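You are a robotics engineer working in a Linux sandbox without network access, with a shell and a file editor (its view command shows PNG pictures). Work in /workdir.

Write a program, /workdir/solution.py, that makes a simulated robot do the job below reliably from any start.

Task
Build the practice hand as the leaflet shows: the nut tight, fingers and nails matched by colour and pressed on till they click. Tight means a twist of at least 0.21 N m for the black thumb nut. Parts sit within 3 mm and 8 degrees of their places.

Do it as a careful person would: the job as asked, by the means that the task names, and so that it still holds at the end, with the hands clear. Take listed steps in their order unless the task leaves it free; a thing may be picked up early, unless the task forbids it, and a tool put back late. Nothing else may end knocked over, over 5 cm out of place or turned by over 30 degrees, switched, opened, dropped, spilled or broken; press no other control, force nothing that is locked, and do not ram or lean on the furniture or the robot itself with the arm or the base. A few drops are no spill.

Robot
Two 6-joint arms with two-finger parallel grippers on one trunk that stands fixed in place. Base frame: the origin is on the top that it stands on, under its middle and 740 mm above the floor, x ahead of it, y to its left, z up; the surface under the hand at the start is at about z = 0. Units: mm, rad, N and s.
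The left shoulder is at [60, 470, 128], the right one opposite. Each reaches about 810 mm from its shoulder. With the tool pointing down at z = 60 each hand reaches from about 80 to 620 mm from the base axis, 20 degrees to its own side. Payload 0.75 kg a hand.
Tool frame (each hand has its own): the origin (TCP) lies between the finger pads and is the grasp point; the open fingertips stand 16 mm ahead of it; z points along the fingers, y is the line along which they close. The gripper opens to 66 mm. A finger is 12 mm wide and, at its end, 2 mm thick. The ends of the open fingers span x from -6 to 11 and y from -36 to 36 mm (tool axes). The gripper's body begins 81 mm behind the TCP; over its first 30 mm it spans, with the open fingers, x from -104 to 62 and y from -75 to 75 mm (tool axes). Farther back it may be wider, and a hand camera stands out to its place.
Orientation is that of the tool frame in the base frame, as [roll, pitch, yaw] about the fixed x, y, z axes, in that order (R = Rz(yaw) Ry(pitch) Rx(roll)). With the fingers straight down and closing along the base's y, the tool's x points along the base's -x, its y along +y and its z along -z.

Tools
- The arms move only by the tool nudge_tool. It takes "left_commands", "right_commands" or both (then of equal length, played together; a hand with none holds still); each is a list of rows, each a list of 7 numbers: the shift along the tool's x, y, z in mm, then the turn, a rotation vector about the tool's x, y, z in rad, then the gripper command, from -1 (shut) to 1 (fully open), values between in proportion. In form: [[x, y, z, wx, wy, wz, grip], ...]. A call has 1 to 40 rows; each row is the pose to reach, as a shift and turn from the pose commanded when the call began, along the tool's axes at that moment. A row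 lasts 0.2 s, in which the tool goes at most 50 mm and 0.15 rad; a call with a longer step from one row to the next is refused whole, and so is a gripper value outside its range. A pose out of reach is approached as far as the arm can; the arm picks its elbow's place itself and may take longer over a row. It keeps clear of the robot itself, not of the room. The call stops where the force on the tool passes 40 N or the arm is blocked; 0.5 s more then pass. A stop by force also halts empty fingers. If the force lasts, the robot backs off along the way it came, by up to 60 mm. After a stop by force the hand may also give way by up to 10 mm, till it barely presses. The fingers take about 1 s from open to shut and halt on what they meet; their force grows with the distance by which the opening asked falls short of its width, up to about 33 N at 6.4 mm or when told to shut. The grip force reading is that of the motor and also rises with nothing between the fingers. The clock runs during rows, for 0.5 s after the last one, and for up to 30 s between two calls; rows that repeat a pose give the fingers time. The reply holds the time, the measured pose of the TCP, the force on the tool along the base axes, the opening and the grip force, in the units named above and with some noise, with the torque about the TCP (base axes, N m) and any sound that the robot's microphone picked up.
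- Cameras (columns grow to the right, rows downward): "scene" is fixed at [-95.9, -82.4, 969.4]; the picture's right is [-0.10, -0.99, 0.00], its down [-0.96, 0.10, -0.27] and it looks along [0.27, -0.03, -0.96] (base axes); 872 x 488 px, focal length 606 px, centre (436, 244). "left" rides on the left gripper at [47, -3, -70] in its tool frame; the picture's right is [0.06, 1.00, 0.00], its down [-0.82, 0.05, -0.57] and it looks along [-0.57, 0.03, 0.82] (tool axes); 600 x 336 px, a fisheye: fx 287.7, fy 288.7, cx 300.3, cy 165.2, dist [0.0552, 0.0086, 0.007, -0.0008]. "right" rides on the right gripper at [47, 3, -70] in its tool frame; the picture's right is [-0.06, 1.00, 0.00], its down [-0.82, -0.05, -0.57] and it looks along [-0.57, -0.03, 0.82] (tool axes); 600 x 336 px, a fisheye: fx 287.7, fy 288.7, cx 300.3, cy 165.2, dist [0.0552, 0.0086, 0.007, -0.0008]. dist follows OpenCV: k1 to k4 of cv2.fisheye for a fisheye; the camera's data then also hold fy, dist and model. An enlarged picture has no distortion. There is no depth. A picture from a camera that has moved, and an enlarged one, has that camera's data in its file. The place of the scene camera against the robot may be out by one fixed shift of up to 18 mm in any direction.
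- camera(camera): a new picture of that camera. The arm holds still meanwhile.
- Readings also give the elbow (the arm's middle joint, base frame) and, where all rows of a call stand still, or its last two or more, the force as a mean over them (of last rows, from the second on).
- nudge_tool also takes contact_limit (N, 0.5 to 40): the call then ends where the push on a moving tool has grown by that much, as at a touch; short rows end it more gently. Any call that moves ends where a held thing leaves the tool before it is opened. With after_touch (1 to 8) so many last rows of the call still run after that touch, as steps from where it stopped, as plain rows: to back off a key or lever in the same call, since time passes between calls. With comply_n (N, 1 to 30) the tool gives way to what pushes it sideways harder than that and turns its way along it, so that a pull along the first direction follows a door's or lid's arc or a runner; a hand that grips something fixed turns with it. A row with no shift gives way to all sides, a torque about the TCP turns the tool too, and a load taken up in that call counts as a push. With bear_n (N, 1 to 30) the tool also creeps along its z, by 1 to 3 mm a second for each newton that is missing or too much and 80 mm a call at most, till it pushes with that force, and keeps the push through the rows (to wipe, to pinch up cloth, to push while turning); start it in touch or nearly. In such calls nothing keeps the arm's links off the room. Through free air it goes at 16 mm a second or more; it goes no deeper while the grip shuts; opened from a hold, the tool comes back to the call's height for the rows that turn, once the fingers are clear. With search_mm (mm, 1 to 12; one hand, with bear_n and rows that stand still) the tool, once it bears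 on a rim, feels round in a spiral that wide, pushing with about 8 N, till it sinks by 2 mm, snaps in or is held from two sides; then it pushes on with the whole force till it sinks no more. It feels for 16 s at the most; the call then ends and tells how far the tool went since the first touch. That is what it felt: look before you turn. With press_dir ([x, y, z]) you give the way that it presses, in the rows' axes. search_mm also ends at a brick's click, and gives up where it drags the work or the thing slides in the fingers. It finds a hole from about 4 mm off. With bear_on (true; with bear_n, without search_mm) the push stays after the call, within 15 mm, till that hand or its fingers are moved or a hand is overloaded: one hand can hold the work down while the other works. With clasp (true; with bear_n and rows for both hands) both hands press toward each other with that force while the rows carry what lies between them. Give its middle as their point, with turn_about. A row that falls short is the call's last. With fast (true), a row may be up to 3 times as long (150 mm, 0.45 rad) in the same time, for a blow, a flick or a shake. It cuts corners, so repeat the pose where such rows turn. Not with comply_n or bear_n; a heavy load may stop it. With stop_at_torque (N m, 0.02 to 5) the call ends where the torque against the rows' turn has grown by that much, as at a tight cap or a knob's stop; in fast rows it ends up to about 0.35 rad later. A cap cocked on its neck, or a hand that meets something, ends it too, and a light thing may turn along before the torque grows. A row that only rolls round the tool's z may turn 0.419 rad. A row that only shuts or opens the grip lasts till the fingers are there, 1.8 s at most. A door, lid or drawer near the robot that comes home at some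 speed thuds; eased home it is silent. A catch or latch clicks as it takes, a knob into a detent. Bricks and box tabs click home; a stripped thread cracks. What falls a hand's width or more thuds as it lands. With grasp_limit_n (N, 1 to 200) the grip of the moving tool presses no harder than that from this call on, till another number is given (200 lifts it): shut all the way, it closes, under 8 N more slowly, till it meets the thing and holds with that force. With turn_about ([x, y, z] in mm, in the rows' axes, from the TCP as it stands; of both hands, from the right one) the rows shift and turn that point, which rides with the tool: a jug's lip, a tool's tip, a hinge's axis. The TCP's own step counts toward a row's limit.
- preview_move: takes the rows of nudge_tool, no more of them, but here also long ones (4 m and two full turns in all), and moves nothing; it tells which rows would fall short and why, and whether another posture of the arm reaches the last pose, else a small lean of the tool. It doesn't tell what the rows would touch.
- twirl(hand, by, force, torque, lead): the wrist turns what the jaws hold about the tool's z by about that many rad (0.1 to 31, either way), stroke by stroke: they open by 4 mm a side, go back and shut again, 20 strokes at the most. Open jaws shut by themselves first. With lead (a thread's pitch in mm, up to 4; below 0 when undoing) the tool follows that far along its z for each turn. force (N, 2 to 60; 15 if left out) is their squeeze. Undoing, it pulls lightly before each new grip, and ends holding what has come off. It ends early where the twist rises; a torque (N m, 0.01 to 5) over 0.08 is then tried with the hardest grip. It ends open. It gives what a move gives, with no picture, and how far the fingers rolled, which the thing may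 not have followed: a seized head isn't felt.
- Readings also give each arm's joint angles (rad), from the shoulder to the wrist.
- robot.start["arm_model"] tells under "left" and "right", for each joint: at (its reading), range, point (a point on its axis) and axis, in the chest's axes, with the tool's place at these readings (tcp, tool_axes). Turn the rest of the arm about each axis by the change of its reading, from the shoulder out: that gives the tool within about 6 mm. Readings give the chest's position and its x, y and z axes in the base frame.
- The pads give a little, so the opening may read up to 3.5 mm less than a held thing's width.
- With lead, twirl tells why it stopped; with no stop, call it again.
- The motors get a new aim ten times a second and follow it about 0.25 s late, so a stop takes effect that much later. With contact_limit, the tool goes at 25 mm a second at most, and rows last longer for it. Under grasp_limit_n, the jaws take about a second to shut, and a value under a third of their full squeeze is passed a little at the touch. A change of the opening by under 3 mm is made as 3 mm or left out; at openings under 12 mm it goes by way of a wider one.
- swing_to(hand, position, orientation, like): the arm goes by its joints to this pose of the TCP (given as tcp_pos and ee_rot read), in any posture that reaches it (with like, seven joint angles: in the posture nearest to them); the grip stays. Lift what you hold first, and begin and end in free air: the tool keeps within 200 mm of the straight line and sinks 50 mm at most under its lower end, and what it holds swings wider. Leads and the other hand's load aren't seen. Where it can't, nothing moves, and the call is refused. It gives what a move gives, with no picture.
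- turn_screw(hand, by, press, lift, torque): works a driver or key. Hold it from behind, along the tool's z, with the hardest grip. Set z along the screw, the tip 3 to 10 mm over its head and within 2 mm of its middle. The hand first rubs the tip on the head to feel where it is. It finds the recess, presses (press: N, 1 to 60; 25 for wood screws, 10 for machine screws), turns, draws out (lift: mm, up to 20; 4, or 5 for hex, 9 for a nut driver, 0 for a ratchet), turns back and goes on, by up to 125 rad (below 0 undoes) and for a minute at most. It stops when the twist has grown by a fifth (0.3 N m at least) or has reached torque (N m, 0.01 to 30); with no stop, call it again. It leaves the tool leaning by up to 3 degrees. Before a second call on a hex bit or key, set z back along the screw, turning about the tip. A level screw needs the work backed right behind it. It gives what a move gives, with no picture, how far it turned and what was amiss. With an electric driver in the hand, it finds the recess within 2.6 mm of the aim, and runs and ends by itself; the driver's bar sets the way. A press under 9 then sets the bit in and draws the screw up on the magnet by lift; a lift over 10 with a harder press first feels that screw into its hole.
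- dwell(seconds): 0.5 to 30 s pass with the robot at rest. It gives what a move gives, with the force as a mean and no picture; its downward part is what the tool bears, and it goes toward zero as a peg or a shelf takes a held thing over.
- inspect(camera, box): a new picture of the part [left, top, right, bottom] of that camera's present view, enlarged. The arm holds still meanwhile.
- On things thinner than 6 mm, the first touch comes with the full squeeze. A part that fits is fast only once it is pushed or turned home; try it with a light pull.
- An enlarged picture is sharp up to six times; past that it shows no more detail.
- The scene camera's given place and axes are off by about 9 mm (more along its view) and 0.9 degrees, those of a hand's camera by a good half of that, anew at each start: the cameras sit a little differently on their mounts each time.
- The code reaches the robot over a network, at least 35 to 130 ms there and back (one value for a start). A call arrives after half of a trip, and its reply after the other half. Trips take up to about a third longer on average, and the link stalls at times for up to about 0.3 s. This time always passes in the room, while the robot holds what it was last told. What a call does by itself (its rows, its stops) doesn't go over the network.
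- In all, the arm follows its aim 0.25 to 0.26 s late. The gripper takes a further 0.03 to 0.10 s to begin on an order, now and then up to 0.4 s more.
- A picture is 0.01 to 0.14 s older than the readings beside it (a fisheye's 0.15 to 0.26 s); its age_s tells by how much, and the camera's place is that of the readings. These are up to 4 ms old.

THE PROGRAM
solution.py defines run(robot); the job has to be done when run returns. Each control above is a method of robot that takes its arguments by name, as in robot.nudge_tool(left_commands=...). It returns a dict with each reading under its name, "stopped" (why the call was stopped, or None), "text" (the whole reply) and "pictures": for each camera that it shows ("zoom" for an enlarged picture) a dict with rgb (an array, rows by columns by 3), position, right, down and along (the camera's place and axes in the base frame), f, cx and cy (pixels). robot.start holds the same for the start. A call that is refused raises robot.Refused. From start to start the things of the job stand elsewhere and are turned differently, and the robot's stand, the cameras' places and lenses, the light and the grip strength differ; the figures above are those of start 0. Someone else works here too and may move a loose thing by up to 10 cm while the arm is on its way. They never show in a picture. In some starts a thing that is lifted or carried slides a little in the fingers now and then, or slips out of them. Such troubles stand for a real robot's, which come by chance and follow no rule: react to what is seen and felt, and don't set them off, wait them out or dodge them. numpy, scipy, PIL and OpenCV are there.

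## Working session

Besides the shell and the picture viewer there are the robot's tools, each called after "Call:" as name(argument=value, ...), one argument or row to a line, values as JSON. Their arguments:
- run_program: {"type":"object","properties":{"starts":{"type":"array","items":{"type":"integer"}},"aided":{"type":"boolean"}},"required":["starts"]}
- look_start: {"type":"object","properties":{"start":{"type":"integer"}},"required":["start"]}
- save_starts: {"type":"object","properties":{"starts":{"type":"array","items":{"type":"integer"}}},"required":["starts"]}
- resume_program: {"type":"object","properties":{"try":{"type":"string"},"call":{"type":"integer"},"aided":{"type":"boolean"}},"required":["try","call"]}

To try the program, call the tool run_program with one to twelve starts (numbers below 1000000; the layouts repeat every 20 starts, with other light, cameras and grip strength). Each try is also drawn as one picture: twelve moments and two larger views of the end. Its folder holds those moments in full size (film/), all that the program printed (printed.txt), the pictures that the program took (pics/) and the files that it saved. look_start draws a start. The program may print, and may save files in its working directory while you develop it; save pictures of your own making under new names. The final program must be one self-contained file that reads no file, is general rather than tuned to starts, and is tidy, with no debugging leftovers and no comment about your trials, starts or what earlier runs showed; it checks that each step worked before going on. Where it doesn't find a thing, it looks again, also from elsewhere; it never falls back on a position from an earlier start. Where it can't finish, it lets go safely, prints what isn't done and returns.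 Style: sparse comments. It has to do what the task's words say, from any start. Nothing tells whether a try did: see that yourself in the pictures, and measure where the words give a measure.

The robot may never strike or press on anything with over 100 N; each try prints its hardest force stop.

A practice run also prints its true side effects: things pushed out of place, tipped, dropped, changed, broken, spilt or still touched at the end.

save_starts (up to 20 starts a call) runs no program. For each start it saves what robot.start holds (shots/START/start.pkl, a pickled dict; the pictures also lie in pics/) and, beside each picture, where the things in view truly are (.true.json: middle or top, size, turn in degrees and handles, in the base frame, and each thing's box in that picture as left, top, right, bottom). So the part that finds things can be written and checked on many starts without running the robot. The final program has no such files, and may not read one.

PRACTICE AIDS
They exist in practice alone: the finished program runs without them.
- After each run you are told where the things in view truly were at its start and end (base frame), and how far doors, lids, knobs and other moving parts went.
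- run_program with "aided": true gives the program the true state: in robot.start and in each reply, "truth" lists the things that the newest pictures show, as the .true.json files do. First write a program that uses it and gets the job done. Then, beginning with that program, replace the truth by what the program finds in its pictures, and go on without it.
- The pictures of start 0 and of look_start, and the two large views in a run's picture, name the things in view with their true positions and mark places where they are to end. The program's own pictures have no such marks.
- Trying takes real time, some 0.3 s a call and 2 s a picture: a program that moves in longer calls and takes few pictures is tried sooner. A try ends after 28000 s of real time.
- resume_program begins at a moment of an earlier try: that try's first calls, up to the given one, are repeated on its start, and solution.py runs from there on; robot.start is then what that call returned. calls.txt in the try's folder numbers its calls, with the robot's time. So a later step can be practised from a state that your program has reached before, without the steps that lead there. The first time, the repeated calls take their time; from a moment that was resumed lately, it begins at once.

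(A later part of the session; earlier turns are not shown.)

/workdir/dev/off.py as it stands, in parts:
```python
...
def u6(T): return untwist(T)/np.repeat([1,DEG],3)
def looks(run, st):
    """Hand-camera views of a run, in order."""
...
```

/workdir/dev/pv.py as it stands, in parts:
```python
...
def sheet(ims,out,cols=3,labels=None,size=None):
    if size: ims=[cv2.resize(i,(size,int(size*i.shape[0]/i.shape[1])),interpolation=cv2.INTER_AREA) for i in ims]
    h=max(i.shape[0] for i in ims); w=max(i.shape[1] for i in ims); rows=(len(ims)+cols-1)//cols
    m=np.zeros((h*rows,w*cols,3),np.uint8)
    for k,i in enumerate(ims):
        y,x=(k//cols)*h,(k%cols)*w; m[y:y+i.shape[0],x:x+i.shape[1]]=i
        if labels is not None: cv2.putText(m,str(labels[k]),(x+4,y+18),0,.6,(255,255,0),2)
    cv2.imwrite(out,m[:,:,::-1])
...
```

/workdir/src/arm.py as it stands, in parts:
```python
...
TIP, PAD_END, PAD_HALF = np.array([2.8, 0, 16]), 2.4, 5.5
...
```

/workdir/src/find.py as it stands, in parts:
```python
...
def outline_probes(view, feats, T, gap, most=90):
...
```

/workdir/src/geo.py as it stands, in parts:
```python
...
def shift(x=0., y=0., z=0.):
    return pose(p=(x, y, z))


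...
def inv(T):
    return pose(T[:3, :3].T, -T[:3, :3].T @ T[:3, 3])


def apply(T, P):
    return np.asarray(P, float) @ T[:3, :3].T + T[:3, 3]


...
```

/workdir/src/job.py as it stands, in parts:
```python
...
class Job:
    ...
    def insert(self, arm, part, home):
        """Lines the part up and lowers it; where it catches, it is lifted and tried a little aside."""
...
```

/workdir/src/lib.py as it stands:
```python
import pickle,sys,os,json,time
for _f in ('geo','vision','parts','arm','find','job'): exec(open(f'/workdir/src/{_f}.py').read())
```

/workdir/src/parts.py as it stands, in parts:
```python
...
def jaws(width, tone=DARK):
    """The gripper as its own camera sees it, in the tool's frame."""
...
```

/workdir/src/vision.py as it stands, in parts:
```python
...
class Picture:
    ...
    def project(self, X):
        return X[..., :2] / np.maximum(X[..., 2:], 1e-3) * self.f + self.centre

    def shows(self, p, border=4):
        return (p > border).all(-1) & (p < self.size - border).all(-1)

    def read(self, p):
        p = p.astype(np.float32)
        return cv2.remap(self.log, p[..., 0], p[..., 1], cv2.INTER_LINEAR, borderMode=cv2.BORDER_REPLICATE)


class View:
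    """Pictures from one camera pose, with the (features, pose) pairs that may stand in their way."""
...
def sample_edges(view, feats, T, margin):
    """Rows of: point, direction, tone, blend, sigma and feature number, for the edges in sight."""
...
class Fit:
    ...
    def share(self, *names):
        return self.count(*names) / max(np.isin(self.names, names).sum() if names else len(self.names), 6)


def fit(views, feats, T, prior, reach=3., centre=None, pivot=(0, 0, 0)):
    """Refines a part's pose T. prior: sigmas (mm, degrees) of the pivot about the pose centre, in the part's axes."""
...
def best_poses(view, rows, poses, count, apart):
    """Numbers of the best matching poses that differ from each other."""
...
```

```bash
cd /workdir/src; sed -n 1,290p job.py
```

```text
# ---------------------------------------------------------------- the job

STATIONS = {"right": ((-90, -70, 170, 50, -15), (-110, -170, 110, 90, 0), (-130, -10, 120, -10, -10),
                      (-20, -50, 125, 100, 0), (-170, -90, 130, 30, 0), (-100, -40, 150, -60, -15)),
            "left": ((-90, 100, 170, -60, -15), (-170, 170, 110, -50, 0), (-30, 170, 120, -120, 0),
                     (-60, 50, 130, 0, 20), (-110, 120, 140, -90, 10), (-120, 70, 150, 0, -15))}
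PECKS = np.array([(0, 0), (0, 0), (1, 0), (-1, 0), (0, 1), (0, -1), (0, 0), (2, 0), (-2, 0), (1, 1), (-1, -1), (1, -1), (-1, 1)])
STROKE, TIGHT = 2.9, .21
JAW_POINTS = [(x + k * dx, y + k * dy, 16 - 10 * k) for x, dx in ((-2.7, -3.6), (2.8, 0), (8.4, 1.7))
              for y, dy in ((0, 1), (1.6, 4.5)) for k in (0, .5, 1, 2, 3)] + [(x, 42, -32) for x in (-23, 26)]
BODY_POINTS = [(x, s * y, z) for s in (-1, 1) for x, y, z in
               ((-40, 75, -81), (30, 75, -81), (-104, 25, -81), (-104, 25, -125), (-70, 25, -81), (66, 22, -58), (70, 22, -100))]


def floor_of(part):
    return NAIL_STAND if part in NAILS else WASHER_RAIL if part is WASHER else BOARD_TOP


def grips(part, raised):
    """Ways to hold a part: the tool's pose in its frame, the turn that it gets on its seat, and a cost.
    At a lean of -25 degrees the camera looks straight down on the fingertips."""
    back, steep = np.pi, -25 * DEG
    if part is BLOCK:
        return [(spun(a) @ down(0, 0, 8, back, lean), a, lean - steep) for a in (0, 180) for lean in (steep, 0)]
    if part is PALM:
        return [(down(9, 0, 6, back, lean), 0, lean - steep) for lean in (steep, 0)]
    if part is WASHER:
        ways = [(down(0, 0, .3, back, steep), 0)] if raised else \
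            [(down(x, 0, overhang(a * DEG) - .8, back, a * DEG), -a / 40) for x, a in ((0, -3), (2.5, -10))]
        return [(spun(a) @ grip, -a, cost + raised * abs(a) / 300) for grip, cost in ways for a in range(-180, 180, 30)]
    if part is NUT:
        return [(spun(a) @ down(0, 0, 6.5, 0, steep), b - a, 0) for a in range(15, 360, 30) for b in (120, 150, 180)]
    leans = [(a * DEG, side) for a in (-24, -12, 0, 12, 24) for side in (0, back)]
    if part in FINGERS:
        return [(down(12, 0, 8.5, side, lean), 0, .08 * side + .3 * abs(lean)) for lean, side in leans]
    return [(down(np.interp(lean * np.cos(side), (-.2, 0, .2), (-2, 0, 4)), 0, overhang(lean) - .7, side, lean),
             0, .08 * (back - side) + .8 * abs(lean)) for lean, side in leans]


class Job:
    """at: where the plate and the loose parts are; built: where the fitted parts are on the plate."""

    def __init__(self, robot):
        self.robot = robot
        self.arms = self.left, self.right = Arm(robot, "left"), Arm(robot, "right")
        self.scene_lens = robot.start["pictures"]["scene"]
        self.scene_cam = camera_pose(self.scene_lens)
        self.at, self.built, self.dropped, self.todo = {}, {PLATE: np.eye(4)}, set(), list(ORDER)

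    def build(self):
        for part in list(self.todo):
            try:
                if part.parent in self.built and self.put_on(part) and (part is not NUT or self.screw_down(self.right)):
                    self.todo.remove(part)
            except Trouble as trouble:
                print(f"Left out: {trouble}.")
            if part in self.todo and not part.colour:
                return

    def get_ready(self):
        for _ in range(3):
            seen = self.find_plate()
            self.scene_cam = self.at[PLATE] @ inv(seen) @ self.scene_cam
            if all(self.calibrate(arm) for arm in self.arms):
                return self.survey(ORDER)
        raise Trouble("the hand cameras could not make out the jaws and the plate")

    def finish(self):
        for arm in self.arms:
            self.put_back(arm)
            arm.jaws_to(max(arm.width + 5, 30))
            self.park(arm)

    # ------------------------------------------------------------ looking

    def scene(self, *areas):
        c, pictures = self.scene_lens, []
        size = np.array(c["rgb"].shape[1::-1])
        for arm in self.arms:
            self.park(arm)
        for x0, x1, y0, y1 in areas:
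            X = apply(inv(self.scene_cam), [[x, y, 15] for x in (x0, x1) for y in (y0, y1)])
            p = np.clip(X[:, :2] / X[:, 2:] * c["f"] + [c["cx"], c["cy"]], 0, size)
            if np.ptp(p, axis=0).min() > 10:
                box = [int(k) for k in (*p.min(0), *p.max(0))]
                pictures.append(Picture(self.robot.inspect(camera="scene", box=box)["pictures"]["zoom"]))
        return View(pictures, self.scene_cam)

    def find_plate(self):
        """Sets the plate where the scene camera's rays meet the board; gives its pose as that camera sees it."""
        grid = np.mgrid[130:360:8, -160:130:8, -40:41:4].reshape(3, -1).T
        poses = np.array([flat(x, y, 0, a * DEG) @ shift(84.5) for x, y, a in grid])
        for margin in (0, 40, 80):
            found = search_plate(self.scene((40 - margin, 460, -330 - margin, 290 + margin)), poses)
            if found.share("edge") > .4:
                break
        else:
            raise Trouble("the plate was not found")
        x, y = apply(found.T, PLATE.middle)[:2]
        seen = fit([self.scene((x - 135, x + 135, y - 120, y + 120))], self.assembly(), found.T,
                   (20, 20, 20, .7, .7, 5), 3, levelled(found.T, PLATE.middle), PLATE.middle).T
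        eye, middle = self.scene_cam[:3, 3], apply(seen, PLATE.middle)
        middle = eye + (middle - eye) * (PLATE.middle[2] - eye[2]) / (middle[2] - eye[2])
        self.at[PLATE] = flat(*middle, yaw_of(seen)) @ shift(*-PLATE.middle)
        return seen

    def calibrate(self, arm):
        """Looks at the plate from several sides to learn where the readings truly put the hand."""
        plate, sightings, mount, misfit = self.at[PLATE], [], None, np.inf
        arm.jaws_to(30)
        for x, y, z, yaw, lean in STATIONS[arm.name]:
            arm.move(plate @ down(x, y, z, yaw * DEG, lean * DEG))
            if mount is None:
                if not calibrate_camera(arm):
                    continue
                mount = arm.mount
            view = arm.look(around(PLATE, plate, 8 if sightings else 45))
            errors = scatter((4, 4, 4, 1, 1, 1), 500) if sightings else scatter((16, 16, 14, 4, 4, 3), 8000)
            found = search_plate(view, view.cam @ errors @ inv(view.cam) @ plate)
            if PLATE.match(found) > GOOD and found.count() > 100:
                sightings.append((arm.q, plate @ inv(found.T) @ view.cam))
                misfit = calibrate_joints(arm, sightings, mount)
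            if len(sightings) == 4:
                break
        self.park(arm)
        return len(sightings) > 2 and misfit < 10

    def survey(self, parts, avoid=()):
        view = self.scene(*[(x, x + 265, y, y + 470) for x in (-30, 205) for y in (-470, -40)])
        for part in parts:
            self.at.pop(part, None)
            self.spot(view, part, (-20, 440, -450, 420), [floor_of(part), BOARD_TOP], avoid, FAIR)

    def spot(self, view, part, area, floors, avoid=(), enough=GOOD):
        """Searches a view for the part, lying at one height after another."""
        fitted = [(apply(self.at[PLATE] @ T, p.middle), 15) for p, T in self.built.items() if p in FINGERS and part in FINGERS]
        best = None
        for k, floor in enumerate(floors):
            if all(abs(floor - other) > 4 for other in floors[:k]):
                found = search(view, part, area, floor, fitted + list(avoid))
                if found and part.match(found) > enough:
                    best, enough = found, part.match(found)
            if best and (enough > .85 or part not in self.dropped):
                break
        if best:
            self.at[part] = best.T
        return bool(best)

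    def look_for(self, arm, part):
        """Looks with the hand's camera where the part is thought to be, from two sides if need be."""
        T, margin = self.at[part], 45 if part in self.dropped else 14
        (x, y, _), r = apply(T, part.middle), part.size + margin
        floors = [T[2, 3], floor_of(part), BOARD_TOP, 0, PLATE_TOP] + [30, 42, 54, 62] * (part in self.dropped)
        over = shift(z=60) @ T @ self.choose_grip(arm, part)[1]
        for stand in (over, over @ shift(-45, 0, -25)):
            self.travel(arm, stand, 110)
            if self.spot(arm.look(around(part, T, margin)), part, (x - r, x + r, y - r, y + r), floors):
                return True
        return False

    def locate(self, arm, part, avoid):
        """Looks for a part all over the table: from above, then with the hand's camera."""
        self.survey([part], avoid)
        for x, y in ((x, y * arm.side) for y in (290, 170, 50, -60) for x in (150, 300)):
            if part in self.at:
                return
            self.travel(arm, down(x, y, 150, -arm.side * np.pi / 2, -25 * DEG), 150)
            self.spot(arm.look(ball((x, y, 10), 120)), part, (x - 110, x + 110, y - 90, y + 90),
                      [floor_of(part), BOARD_TOP, PLATE_TOP, 54], avoid)
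        if part not in self.at:
            raise Trouble(f"the {part.name} was not found")

    def sight(self, arm, spot, size=22, extra=None):
        """Measures the assembly round a spot of it, and the part in the jaws; extra is one more (part, place) on it."""
        for _ in range(3):
            plate = self.at[PLATE]
            near = [(arm.load, arm.tool @ arm.held)] if arm.load else [(extra[0], plate @ extra[1])] if extra else []
            view = arm.look(*[around(p, T, 5) for p, T in near], ball(apply(plate, spot), size), wide=True)
            if arm.load:
                self.in_hand(arm, view, 1)
                view, near = view.behind([(arm.load.features, arm.tool @ arm.held)]), []
            for sigma, gap in (((2, 2, 1.5, .4, .4, .6), 1.5), ((7, 7, 2, .4, .4, 3), 4)):
                found = refind(view.behind([(p.features, T) for p, T in near]), self.assembly(), plate, sigma, spot, gap=gap)
                if found.share() > FAIR:
                    self.at[PLATE] = found.T
                    return view
            stand = shift(z=25) @ inv(plate) @ arm.tool
            self.find_plate()
            self.travel(arm, self.at[PLATE] @ stand, 130)
        raise Trouble("the hand on the plate was not recognised")

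    def in_hand(self, arm, view, sigma):
        for s in (sigma, 4):
            found = refind(view, arm.load.features, arm.tool @ arm.held, np.repeat([s, 2 * s], 3), apply(inv(arm.held), TIP))
            if found.share() > GOOD:
                break
        if found.share() < POOR:
            raise Trouble(f"the {arm.load.name} has shifted in the jaws")
        arm.held = inv(arm.tool) @ found.T

    def things(self, *apart):
        loose = [(p.features, T) for p, T in self.at.items() if p not in self.built and p not in apart]
        return loose + [(p.features, self.at[PLATE] @ T) for p, T in self.built.items() if p not in apart]

    def assembly(self):
        return [f.moved(T) for p, T in self.built.items() for f in p.features]

    # ------------------------------------------------------------ moving

    def other(self, arm):
        return self.left if arm is self.right else self.right

    def park(self, arm):
        rest = down(310, 420 * arm.side, 230)
        if norm(arm.tip - apply(rest, TIP)) > 30:
            self.travel(arm, rest, 130)

    def travel(self, arm, T, height):
        """Up, across with the fingertips at least at height, and down to T."""
        a, b = arm.tip, apply(T, TIP)
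        if norm((a - b)[:2]) < 15 and norm(logr(arm.tool[:3, :3].T @ T[:3, :3])) < .25:
            return arm.move(T)
        if a[2] < height - 3:
            arm.lift(height - a[2])
        arm.resync()
        arm.move(*[shift(z=height - b[2]) @ T] * int(b[2] < height - 3), T)

    def descend(self, arm, T):
        """Down on T in ever smaller steps, so as not to pass it; stops at a touch."""
        arm.settle(shift(z=5) @ T, within=.7)
        free = arm.force[2]
        for _ in range(12):
            height = arm.miss(T)[1]
            if height < .7 or arm.force[2] > free + 6 or not arm.creep(max(.7 * height, 1)):
                break
        arm.rest()

    def room(self, arm, T, width, *apart):
        """Clearance of the gripper at T: 1 is ample, 0 is touching."""
        tips = [(x, s * (width / 2 + y), z) for s in (-1, 1) for x, y, z in JAW_POINTS]
        P = apply(T, np.vstack([tips, BODY_POINTS]))
        x, y, z = apply(arm.shoulder @ inv(arm.base), P).T
        leaflet, pole, bases = (395 + .66 * z - x) / 1.2, np.hypot(x, y), np.hypot(x - 60, np.abs(y) - 470)
        gap = np.min([leaflet, pole - np.where(z < 30, 55, 35), bases - np.where(z < 35, 125, 90)], axis=0)
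        gap[len(tips):] = np.minimum(gap[len(tips):], P[len(tips):, 2] - BOARD_TOP)
        for feats, U in self.things(*apart):
            local = apply(inv(U), P)
            for f in feats:
                if f.solid:
                    gap = np.minimum(gap, (local @ f.planes[:, :3].T + f.planes[:, 3]).max(1))
        return min(gap[:len(tips)].min() / 4, gap[len(tips):].min() / 20, 1)

    # ------------------------------------------------------------ picking up

    def choose_grip(self, arm, part):
        """The way to hold the part with the most reach and room at both ends, as (worth, grip, turn on the seat)."""
        def worth(grip, turn, cost):
            T, goal = self.at[part] @ grip, self.at[PLATE] @ self.home(part, turn) @ grip
            reach = min(arm.margin(T, .22), arm.margin(shift(z=60) @ T, .22), arm.margin(goal),
                        arm.margin(shift(z=max(35, part.rise + 15)) @ goal))
            room = min(self.room(arm, T, part.opening, part), self.room(arm, goal, part.opening, *self.at) + .5)
            return min(reach / .12, room) - cost - .3 * tilt_of(T @ DOWN) - .005 * abs(arm.solve(T)[5] - arm.q[5])
        x, y, z = (inv(self.at[PLATE]) @ self.at[part])[:3, 3]
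        on_rail = abs(z - WASHER_RAIL) < 4 and y > 105
        ways = sorted(((worth(*way), *way[:2]) for way in grips(part, on_rail)), key=lambda way: -way[0])
        return next((way for way in ways[:12] if way[0] < -1 or arm.fits(self.at[part] @ way[1])), ways[0])

    def choose_arm(self, part):
        usual = self.right if part.colour else self.left
        if part not in self.at:
            self.locate(usual, part, ())
        return max(self.arms, key=lambda arm: self.choose_grip(arm, part)[0] + .5 * (arm is usual))

    def pick(self, arm, part):
        """Takes the part up; gives the turn that it is to get on its seat."""
        empty = []
        for _ in range(6):
            if part not in self.at:
                self.locate(arm, part, empty)
            arm.jaws_to(part.opening, 15 if part is WASHER else 200)
            if not self.look_for(arm, part):
                empty = empty[-2:] + [(apply(self.at.pop(part), part.middle), 6)]
                continue
            worth, grip, turn = self.choose_grip(arm, part)
            if worth < -1.5:
                break
            self.travel(arm, shift(z=16) @ self.at[part] @ grip, self.at[part][2, 3] + 60)
            found = refind(arm.look(around(part, self.at[part], 3)), part.features, self.at[part],
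                           (1.5, 1.5, 1.5, .4, .4, 1.5), part.middle, part.match)
            if part.match(found) < GOOD:
```

```bash
cd /workdir/src; sed -n 290,545p job.py
```

```text
            if part.match(found) < GOOD:
                continue
            self.at[part] = found.T
            self.descend(arm, arm.pose_at(arm.solve(found.T @ grip)))
            arm.jaws_to(0)
            if not -4.5 < arm.width - part.width < 2.5:
                self.release(arm, part, part.opening)
                continue
            arm.load, arm.held = part, twist(untwist(inv(arm.tool) @ found.T @ grip) * [1, 0, 1, 0, 1, 0]) @ inv(grip)
            arm.lift(25, 10)
            self.in_hand(arm, arm.look(around(part, arm.tool @ arm.held, 4)), 1.5)
            return turn
        raise Trouble(f"the {part.name} could not be picked up")

    def put_back(self, arm):
        part = arm.load
        if part:
            place = self.at[part] @ inv(arm.held)
            try:
                self.travel(arm, shift(z=16) @ place, 112)
                self.descend(arm, place)
            except Slip as slip:
                print(f"On the way back {slip}.")
            self.dropped.add(part)
            self.release(arm, part)

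    def release(self, arm, part, opening=None):
        arm.load = None
        arm.jaws_to(opening or part.width + (4.5 if part.colour else 12))
        arm.lift(28 if part.colour else max(35, STUD_TOP + 20 - arm.tip[2]))

    # ------------------------------------------------------------ putting on

    def home(self, part, turn=0):
        return self.built[part.parent] @ part.home @ spun(turn)

    def put_on(self, part):
        """Fits a part, taking it up anew where it slips or will not go on; tells whether it is fast."""
        for _ in range(6):
            arm = self.choose_arm(part)
            self.park(self.other(arm))
            arm.clicked, home = False, None
            try:
                home = self.home(part, self.pick(arm, part))
                if part.colour:
                    self.measure_parent(arm, part)
                self.insert(arm, part, home)
                arm.rest()
            except Slip as slip:
                print(f"Once more: {slip}.")
            except Trouble as trouble:
                print(f"Once more: {trouble}.")
                self.put_back(arm)
                continue
            T = arm.tool @ arm.held
            over = home is not None and norm((T - self.at[PLATE] @ home)[:2, 3]) < 4
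            self.release(arm, part)
            if over and self.secure(arm, part, home):
                return arm.clicked or not part.colour
            self.dropped.add(part)
            self.at[part] = levelled(T, part.middle) if over else flat(*T[:2, 3], floor_of(part), yaw_of(T))
        raise Trouble(f"the {part.name} could not be fitted")

    def measure_parent(self, arm, part):
        """Measures the peg or slot from beside it, where the held part leaves it in sight."""
        parent = part.parent
        self.travel(arm, self.at[PLATE] @ self.home(part) @ shift(18, 0, 22) @ inv(arm.held), 100)
        view = self.sight(arm, self.home(part)[:3, 3])
        found = refind(view.behind(self.things(parent, part)), parent.features, self.at[PLATE] @ self.built[parent],
                       (.7, .7, .3, .3, .3, .5), part.home[:3, 3])
        if found.share() > FAIR:
            self.built[parent] = inv(self.at[PLATE]) @ found.T

    def insert(self, arm, part, home):
        """Lines the part up and lowers it; where it catches, it is lifted and tried a little aside."""
        mouth = home[:3, 3] if part.colour else np.array([0, 0, STUD_TOP])
        nose_up = turned(ry(-2 * DEG * (part in NAILS)), (0, 0, -part.rise))
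        height = part.rise
        for peck in PECKS * (.45 if part.colour else .8):
            for clear in (10, 3.5, None):
                seat = self.at[PLATE] @ home @ shift(*peck) @ nose_up @ inv(arm.held)
                point = apply(arm.held, (0, 0, -part.rise) if part in NAILS else apply(inv(home), (*mouth[:2], home[2, 3])))
                if arm.margin(shift(z=height) @ seat) < -.02:
                    raise Trouble(f"the {part.name} is held askew")
                if clear == 10:
                    self.travel(arm, shift(z=height + clear) @ seat, 112)
                elif clear:
                    arm.settle(shift(z=height + clear) @ seat, point)
                if clear:
                    self.sight(arm, mouth)
            if part.colour:
                if self.plug(arm, seat, point, home):
                    return
            else:
                arm.settle(shift(z=height + 3.5) @ seat, point, .45)
                left = self.lower(arm, seat, point, 4 if part is WASHER else 2)
                if left < 2.2:
                    return
                height = min(arm.miss(seat, point)[1], part.rise)
        raise Trouble(f"the {part.name} would not go on")

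    def lower(self, arm, seat, point, until):
        """Down the stud with a light push, wriggling where it catches; gives how far it stays over until."""
        stalls, last, trim, rise = 0, np.inf, np.zeros(2), arm.load.rise
        while True:
            miss = apply(arm.tool, point) - apply(seat, point)
            stalls = stalls + 1 if miss[2] > last - 1.5 else 0
            if miss[2] < until + 2.2 * bool(stalls) or stalls > 4 * (miss[2] < rise - 3) or arm.adrift:
                return miss[2] - until
            trim, last = np.clip(trim - .5 * miss[:2], -3, 3), miss[2]
            T = shift(*trim, miss[2] - (7 if miss[2] > rise - 3 else 14 if stalls else 10)) @ seat
            wriggle = [turned(rz(1.5 * DEG * d[0]), apply(T, point)) @ shift(*d) @ T
                       for d in ring(0, 0, 0, min(stalls, 3), 6, stalls)] if stalls > 1 else []
            arm.sink(T, *wriggle, T)

    def plug(self, arm, seat, point, home):
        """Sets a finger or nail down gently until it stands true, and works it in; tells whether it is well in."""
        rise, trim = arm.load.rise, np.zeros(2)
        for _ in range(6):
            arm.settle(shift(*trim, rise + 2.8) @ seat, point, .5)
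            arm.creep(arm.miss(seat, point)[1] - rise + 2)
            miss = apply(arm.tool, point) - apply(seat, point)
            if norm(miss[:2]) < .6 or miss[2] < rise - 1.8:
                break
            trim = np.clip(trim - .4 * miss[:2], -1, 1)
        for force in (5, 8, 11, 14, 17, 20, 23):
            height = arm.miss(seat, point)[1]
            if height < 3 or force > 12 and height > rise - .6 or arm.clicked or not arm.push(force, .024):
                break
        arm.rest()
        self.sight(arm, home[:3, 3])
        x, y, z = (inv(self.at[PLATE] @ home) @ arm.tool @ arm.held)[:3, 3]
        return arm.clicked or z < rise - (1.4 if np.hypot(x, y) < .6 and force > 20 else 2.2)

    def secure(self, arm, part, home):
        """Presses a finger or nail until it clicks, and tells whether the part sits in its place."""
        for force, back in ((28, .8), (31, 2), (31, -.5), (34, 1)):
            if not part.colour or arm.clicked:
                break
            off = self.offset(arm, part, home @ shift(z=2))
            if off is None or norm(off[:2]) > 3:
                return False
            arm.clicked = self.press(part, home @ shift(-back * (part in NAILS)), force)
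        off = self.offset(arm, part, home)
        sits = part.colour or off is not None and norm(off[:2]) < 2 and off[2] < 2.5 and norm(off[3:5]) < 5 * DEG
        if sits:
            self.built[part] = home if off is None else home @ flat(*off[:2], 0, off[5])
        return sits

    def offset(self, arm, part, place):
        """How the part lies against a place on the plate, or None where it is not seen there."""
        if norm(arm.tip - apply(self.at[PLATE] @ place, part.middle)) > 150:
            self.park(self.other(arm))
            self.travel(arm, self.at[PLATE] @ place @ shift(z=28) @ inv(arm.held), 110)
        view = self.sight(arm, apply(place, part.middle), 70, (part, place))
        T = self.at[PLATE] @ place
        found = refind(view.behind(self.things(part)), part.features, T, (1, 1, 2, 2, 2, 2), part.middle)
        return untwist(inv(T) @ found.T) if found.share() > FAIR else None

    def press(self, part, place, force):
        """Pushes on the part over its peg with the upright, shut jaws set across it; tells whether it clicked."""
        def worth(way):
            arm, T = way[0], self.at[PLATE] @ way[1]
            reach = min(arm.margin(T), arm.margin(shift(z=35) @ T)) / .12
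            return min(reach, self.room(arm, shift(z=10) @ T, 0)) + .1 * (arm is self.right) - .01 * abs(arm.solve(T)[5] - arm.q[5])
        top = PAD_END + (14.5 if part in FINGERS else 6)
        arm, T = max(((arm, place @ down(0, 0, top, a)) for arm in self.arms for a in (-np.pi / 2, np.pi / 2)), key=worth)
        self.park(self.other(arm))
        self.travel(arm, self.at[PLATE] @ shift(z=20) @ T, 100)
        self.sight(arm, place[:3, 3], 40, (part, place))
        T, arm.clicked = self.at[PLATE] @ T, False
        arm.jaws_to(0)
        arm.settle(shift(z=7) @ T, within=.7)
        arm.creep(arm.miss(T)[1])
        for push in np.linspace(7, force, 8):
            if arm.clicked or arm.miss(T)[1] < -4 or not arm.push(push, .015):
                break
        arm.rest()
        arm.lift(32)
        arm.jaws_to(part.width + 5)
        return arm.clicked

    # ------------------------------------------------------------ the nut

    def screw_down(self, arm):
        """Runs the nut down its thread stroke by stroke; tells whether it came tight."""
        self.park(self.left)
        arm.jaws_to(NUT.opening, 200)
        self.travel(arm, self.at[PLATE] @ NUT.home @ down(0, 0, 30, 200 * DEG), 120)
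        self.sight(arm, (0, 0, STUD_TOP), 70)
        friction, twists = [], []
        for _ in range(18):
            self.grip_nut(arm, -TIP[0] - .5)
            if arm.roll(STROKE, .1, PITCH * (STROKE - arm.q[5]) / 2 / np.pi, stop_at_torque=.12):
                friction.append(arm.torque[2])
                continue
            self.grip_nut(arm, -.7)
            if self.built[NUT][2, 3] < NUT_SEAT + 2.5:
                twists.append(self.tighten(arm, np.clip(np.median(friction or [.1]), .03, .2)))
                if max(twists) > TIGHT + .07 or len(twists) > 2 and max(twists) > TIGHT + .02:
                    break
        self.release(arm, NUT)
        return max(twists, default=0) > TIGHT

    def grip_nut(self, arm, offset):
        """Takes the nut across two flats with the wrist wound back."""
        for _ in range(4):
            arm.jaws_to(NUT.opening)
            arm.resync()
            arm.roll(-STROKE, .4)
            nut = self.at[PLATE] @ self.built[NUT]
            found = refind(arm.look(around(NUT, nut, 5)), NUT.features, nut, (2, 2, 1.5, .5, .5, 12), NUT.middle)
            if found.share() < FAIR:
                arm.lift(max(STUD_TOP + 20 - arm.tip[2], 3))
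                self.sight(arm, (0, 0, STUD_TOP), 70)
                continue
            nut = levelled(found.T, NUT.middle)
            self.at[PLATE] = shift(*(nut - self.at[PLATE])[:2, 3]) @ self.at[PLATE]
            self.built[NUT] = inv(self.at[PLATE]) @ nut
            turns = [arm.solve(nut @ spun(a) @ down(offset, 0, 7.5)) for a in range(15, 360, 30)]
            T = arm.pose_at(min(turns, key=lambda q: abs(q[5] + STROKE - .17)))
            side, height = arm.miss(T)
            if side > .9 or abs(height) > 2:
                arm.settle(T, within=.6)
                arm.rest()
            else:
                arm.roll(arm.solve(T)[5], .1)
            arm.jaws_to(0)
            if abs(arm.width - NUT.width) < 3.5:
                return
        raise Trouble("the thumb nut could not be gripped on its stud")

    def tighten(self, arm, friction):
        """Twists on in small steps; gives the most that it held, less the wrist's own friction."""
        twists = [0.]
        while len(twists) < 26 and np.mean(twists[-2:]) < TIGHT + .13:
            arm.play([arm.aim + [0, 0, 0, 0, 0, .025]] * 3)
            twists.append(arm.torque[2] - friction)
        arm.roll(arm.q[5], .1)
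        return np.convolve(twists, [.5, .5]).max()


def run(robot):
    job = Job(robot)
    try:
        job.get_ready()
        job.build()
    except Exception as trouble:
        print(f"Stopped: {trouble}.")
    job.finish()
    print(f"Not done: {', '.join(part.name for part in job.todo)}." if job.todo else "The practice hand is built.")
```

```bash
nproc; free -g; cd /workdir/runs; cat 050_start1/notes.txt | head -40; ls 050_start1 050_start1/pics | head -60; cat ../dev/ov.py; cat ../dev/off.py
```

```text
2
               total        used        free      shared  buff/cache   available
Mem:               3           0           3           0           0           3
Swap:              0           0           0
plate [345.42 -27.34  -0.     0.     0.    -2.07]
  calibrated left 0.0 [ 0.   -0.59  0.3  -0.85  1.09  1.7 ] [ 42.66  -0.88 -68.75]
  calibrated left 1.5 [ 0.   -1.29  1.42 -1.17  0.49  0.03] [ 42.67  -0.74 -68.74]
  calibrated left 1.8 [-0.   -0.6   0.51 -1.35  1.63 -0.48] [ 43.75  -0.6  -68.08]
  calibrated left 1.8 [-0.   -0.41  0.33 -1.37  1.68 -0.53] [ 43.82  -0.61 -68.04]
plate [345.38 -27.35   0.     0.     0.    -2.06]
  calibrated left 0.0 [ 0.   -0.64  0.57 -1.28  0.48  1.32] [ 42.58  -0.91 -68.49]
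  calibrated left 1.1 [ 0.   -0.28  0.11 -1.39  1.62  0.  ] [ 43.62  -0.56 -67.85]
  calibrated left 0.8 [-0.   -0.1  -0.11 -1.36  1.74 -0.29] [ 43.74  -0.58 -67.79]
  calibrated left 1.1 [-0.   -0.06 -0.17 -1.37  1.78 -0.35] [ 43.73  -0.56 -67.79]
plate [345.39 -27.35   0.     0.     0.    -2.06]
  calibrated left 0.0 [ 0.   -0.58  0.59 -1.24  0.35  1.36] [ 42.57  -0.91 -68.54]
  calibrated left 1.1 [ 0.   -0.68  0.67 -1.37  1.49  0.03] [ 43.69  -0.54 -67.84]
  calibrated left 1.1 [-0.   -0.21  0.03 -1.37  1.72 -0.41] [ 43.78  -0.59 -67.79]
  calibrated left 1.3 [-0.   -0.19  0.01 -1.38  1.76 -0.49] [ 43.78  -0.57 -67.8 ]
EXC get_ready Trouble('the hand cameras could not make out the jaws and the plate') call 92 tips [array([307.48, 421.21, 231.23]), array([ 307.04, -421.79,  232.68])]
== end call 92 cpu 15
050_start1:
calls.txt
film
film.png
log.pkl
notes.txt
pics
printed.txt
solution.py
st_end.pkl

050_start1/pics:
000_left.json
000_left.png
000_right.json
000_right.png
000_scene.json
000_scene.png
006_zoom.json
006_zoom.png
007_zoom.json
007_zoom.png
011_zoom.json
011_zoom.png
012_zoom.json
012_zoom.png
014_zoom.json
014_zoom.png
017_zoom.json
017_zoom.png
021_zoom.json
021_zoom.png
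027_zoom.json
027_zoom.png
029_zoom.json
029_zoom.png
032_zoom.json
032_zoom.png
035_zoom.json
035_zoom.png
038_zoom.json
038_zoom.png
041_zoom.json
041_zoom.png
044_zoom.json
044_zoom.png
045_zoom.json
045_zoom.png
049_zoom.json
049_zoom.png
051_zoom.json
051_zoom.png
052_zoom.json
052_zoom.png
055_zoom.json
055_zoom.png
059_zoom.json
059_zoom.png
062_zoom.json
062_zoom.png
import sys,glob,cv2,numpy as np
sys.path.insert(0,'/workdir/dev'); from pv import sheet
ims=[];lab=[]
for a in sys.argv[2].split(','):
    n,*k=a.split(':'); f=glob.glob(f'{sys.argv[1]}/ov/{int(n):03d}_*')[0]; im=cv2.imread(f)[:,:,::-1]
    for j in (map(int,k) if k else range(im.shape[1]//600)): ims.append(im[:,600*j:600*j+600]); lab.append(f'{n}:{j}')
sheet(ims,'/workdir/v/a.png',int(sys.argv[3]) if len(sys.argv)>3 else 3,lab,int(sys.argv[4]) if len(sys.argv)>4 else 450)
import pickle,glob,json,sys
exec(open('/workdir/src/lib.py').read())
np.set_printoptions(precision=2, suppress=True, linewidth=200)
ALL=[PLATE,BLOCK,PALM,WASHER,NUT]+FINGERS+NAILS; BY={p.name:p for p in ALL}
def u6(T): return untwist(T)/np.repeat([1,DEG],3)
def looks(run, st):
    """Hand-camera views of a run, in order."""
    L=pickle.load(open(f'/workdir/runs/{run}/log.pkl','rb')); S=pickle.load(open(f'/workdir/runs/{st}','rb'))
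    files=sorted(f for f in glob.glob(f'/workdir/runs/{run}/pics/*.png') if not f.split('/')[-1].startswith('000'))
    key=lambda p:(p['f'],p['cx'],p['cy'],tuple(p['position'])); files={key(json.load(open(f[:-3]+'json'))):f for f in files}
    out=[]; prev=None; width={'left':66,'right':66}
    for i,(n,k,r) in enumerate(L):
        if isinstance(r,dict):
            for s in width: width[s]=r.get(s+'_width',width[s])
        if n=='inspect' and k['camera']!='scene':
            p=dict(r['pictures']['zoom']); p['rgb']=cv2.imread(files[key(p)])[:,:,::-1]; A=S['arms'][k['camera']]
            if prev!=i-1 or out[-1]['side']!=k['camera']:
                q=inverse(inv(A['shoulder'])@camera_pose(p)@inv(A['given_mount'])); tool=A['base']@forward(q+A['offset'])
                out.append(dict(call=i,pics=[],tool=tool,cam=tool@A['mount'],width=width[k['camera']],side=k['camera']))
            out[-1]['pics'].append(p); prev=i
    for o in out: o['view']=View([Picture(p) for p in o['pics']],o['cam'],[(jaws(o['width'],None),o['tool'])])
    return out,S
def resid(view,feats,T):
    """Mean outward offset (mm) of the found edges, by feature name."""
    S=sample_edges(view,feats,T,.4); m,st,gr,seen=find_edges(view,S,T,.5)
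    e=-((apply(T,S[:,:3])-view.cam[:3,3])*m).sum(1); ok=seen&(st>.06); names=np.array([f.name for f in feats])[S[:,11].astype(int)]
    return {str(n):round(float(np.median(e[ok&(names==n)])),2) for n in dict.fromkeys(names) if (ok&(names==n)).sum()>4}
def surveys(run):
    """Scene views of a run: lists of consecutive scene pictures."""
    L=pickle.load(open(f'/workdir/runs/{run}/log.pkl','rb')); S=pickle.load(open(f'/workdir/runs/{run}/st_end.pkl','rb'))
    files=sorted(f for f in glob.glob(f'/workdir/runs/{run}/pics/*.png') if not f.split('/')[-1].startswith('000'))
    key=lambda p:(p['f'],p['cx'],p['cy'],tuple(p['position'])); F={}
    for f in files: F.setdefault(key(json.load(open(f[:-3]+'json'))),[]).append(f)
    out=[]; prev=None
    for i,(n,k,r) in enumerate(L):
        if n=='inspect' and k['camera']=='scene':
            p=dict(r['pictures']['zoom']); p['file']=F[key(p)].pop(0); p['rgb']=cv2.imread(p['file'])[:,:,::-1]
            if prev!=i-1: out.append([])
            out[-1].append(p); prev=i
    return [(View([Picture(p) for p in ps],S['scene_cam']),ps) for ps in out if len(ps)==4]
```

```bash
cd /workdir/runs; python3 - <<'E'
import sys,cv2,numpy as np
sys.path.insert(0,'/workdir/dev'); from pv import sheet
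fs=['050_start1/pics/%s.png'%n for n in ('000_right','011_zoom','027_zoom','029_zoom','032_zoom','035_zoom','038_zoom','041_zoom')]
sheet([cv2.imread(f)[:,:,::-1] for f in fs],'/workdir/v/a.png',4,[f[-14:] for f in fs],380)
E
cat /workdir/dev/pv.py; ls /workdir/shots | head -30
```

```text
import pickle,sys,numpy as np,cv2
def sheet(ims,out,cols=3,labels=None,size=None):
    if size: ims=[cv2.resize(i,(size,int(size*i.shape[0]/i.shape[1])),interpolation=cv2.INTER_AREA) for i in ims]
    h=max(i.shape[0] for i in ims); w=max(i.shape[1] for i in ims); rows=(len(ims)+cols-1)//cols
    m=np.zeros((h*rows,w*cols,3),np.uint8)
    for k,i in enumerate(ims):
        y,x=(k//cols)*h,(k%cols)*w; m[y:y+i.shape[0],x:x+i.shape[1]]=i
        if labels is not None: cv2.putText(m,str(labels[k]),(x+4,y+18),0,.6,(255,255,0),2)
    cv2.imwrite(out,m[:,:,::-1])
if __name__=='__main__':
    P=pickle.load(open(sys.argv[1],'rb')); idx=eval(sys.argv[2])
    sheet([P[i]['rgb'] for i in idx],'/workdir/v/a.png',int(sys.argv[3]),list(idx),int(sys.argv[4]) if len(sys.argv)>4 else None)
0
1
10
11
12
13
14
15
16
17
18
19
2
3
4
5
6
7
8
9
```

View /workdir/v/a.png

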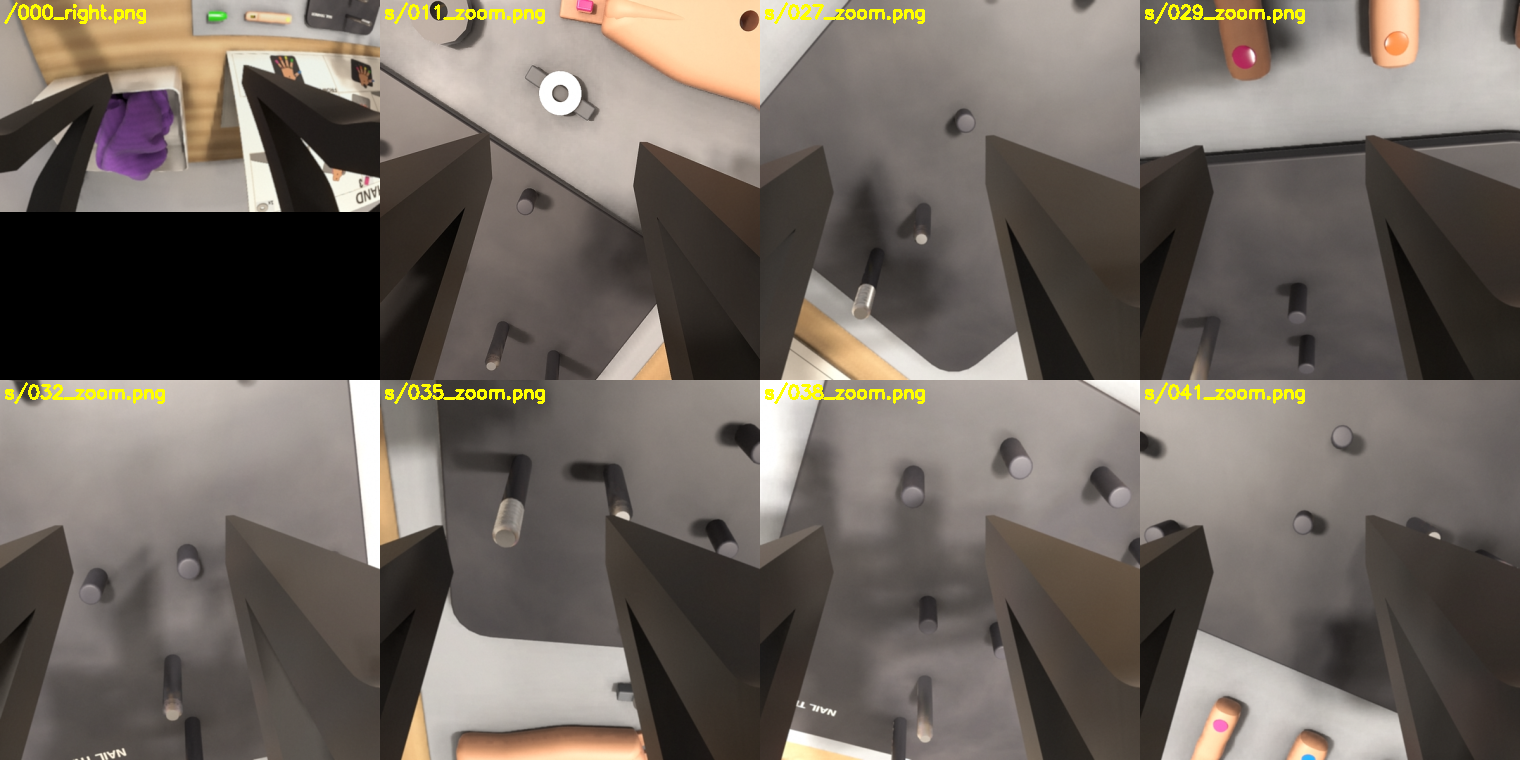

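```bash
cd /workdir/dev; cat ../src/lib.py; cat > cal1.py <<'E'
exec(open('/workdir/dev/off.py').read())
sys.path.insert(0,'/workdir/dev'); from pv import sheet
run=sys.argv[1]
V,S=looks(run,run+'/st_end.pkl'); ims=[]
for o in [o for o in V if abs(o['width']-30)<3 and o['side']==sys.argv[2]][:int(sys.argv[3])]:
    gm=S['arms'][o['side']]['given_mount']
    view,feats=View(o['view'].pictures,gm),jaws(o['width'])
    rows = outline_probes(view, feats, np.eye(4), 1.)
    grid = np.mgrid[-16:16.1:1, -16:16.1:1, -16:16.1:4].reshape(3, -1).T
    poses = np.array([shift(*d) for d in grid @ gm[:3, :3].T])
    ks=best_poses(view, rows, poses, 3, 2)
    best = max((fit([view], feats, poses[k], (10, 10, 10, .4, .4, .4), 1.5, pivot=TIP) for k in ks), key=Fit.count)
    print(o['call'],o['width'],[grid[k] for k in ks],u6(best.T),best.share('jaw-1'),best.share('jaw1'),(inv(best.T)@gm)[:3,3])
    pic=view.pictures[0]; im=np.ascontiguousarray(o['pics'][0]['rgb']).copy()
    Sm=sample_edges(view,feats,best.T,.4); p=pic.project(apply(inv(view.cam)@best.T,Sm[:,:3]))
    for q in p[pic.shows(p,0)]: cv2.circle(im,(int(q[0]*16),int(q[1]*16)),16,(0,255,255),-1,cv2.LINE_AA,4)
    ims.append(im)
sheet(ims[:4],'/workdir/v/a.png',2,None,600)
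E
python3 cal1.py 050_start1 right 6
```

```text
import pickle,sys,os,json,time
for _f in ('geo','vision','parts','arm','find','job'): exec(open(f'/workdir/src/{_f}.py').read())
21 29.9 [array([ -7.,   1., -12.]), array([-8.,  0., -8.]), array([ -7.,   3., -16.])] [ 5.95 -7.22 -9.7   0.02 -0.76 -0.21] 0.7605633802816901 1.0 [ 40.22  10.05 -60.84]
23 29.9 [array([ -7.,   1., -12.]), array([-8.,  0., -8.]), array([-8., -1., -4.])] [ 5.83 -7.14 -8.7   0.09 -0.31  0.47] 0.7605633802816901 0.8387096774193549 [ 40.91   9.41 -61.54]
25 29.9 [array([ -7.,   1., -12.]), array([-8.,  0., -8.]), array([-8., -1., -4.])] [ 6.01 -7.2  -9.98  0.18 -0.69 -0.28] 0.7887323943661971 0.9247311827956989 [ 40.22   9.92 -60.54]
27 29.9 [array([ -7.,   2., -12.]), array([-8.,  0., -8.]), array([ -6.,   3., -16.])] [  6.04  -7.23 -10.09   0.1   -0.7   -0.35] 0.7857142857142857 0.978494623655914 [ 40.16  10.07 -60.43]
29 29.9 [array([ -6.,   3., -16.]), array([ -7.,   2., -12.]), array([-10.,  -3.,   0.])] [ 5.72 -7.14 -8.54  0.26 -0.72  0.67] 0.7222222222222222 0.6521739130434783 [ 40.62   9.08 -62.02]
31 29.9 [array([ -6.,   2., -16.]), array([ -7.,   0., -16.]), array([ -7.,  -1., -12.])] [  8.72  -5.25 -17.94   0.01   0.2    0.63] 0.6617647058823529 0.5434782608695652 [ 38.54   7.53 -51.93]
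```

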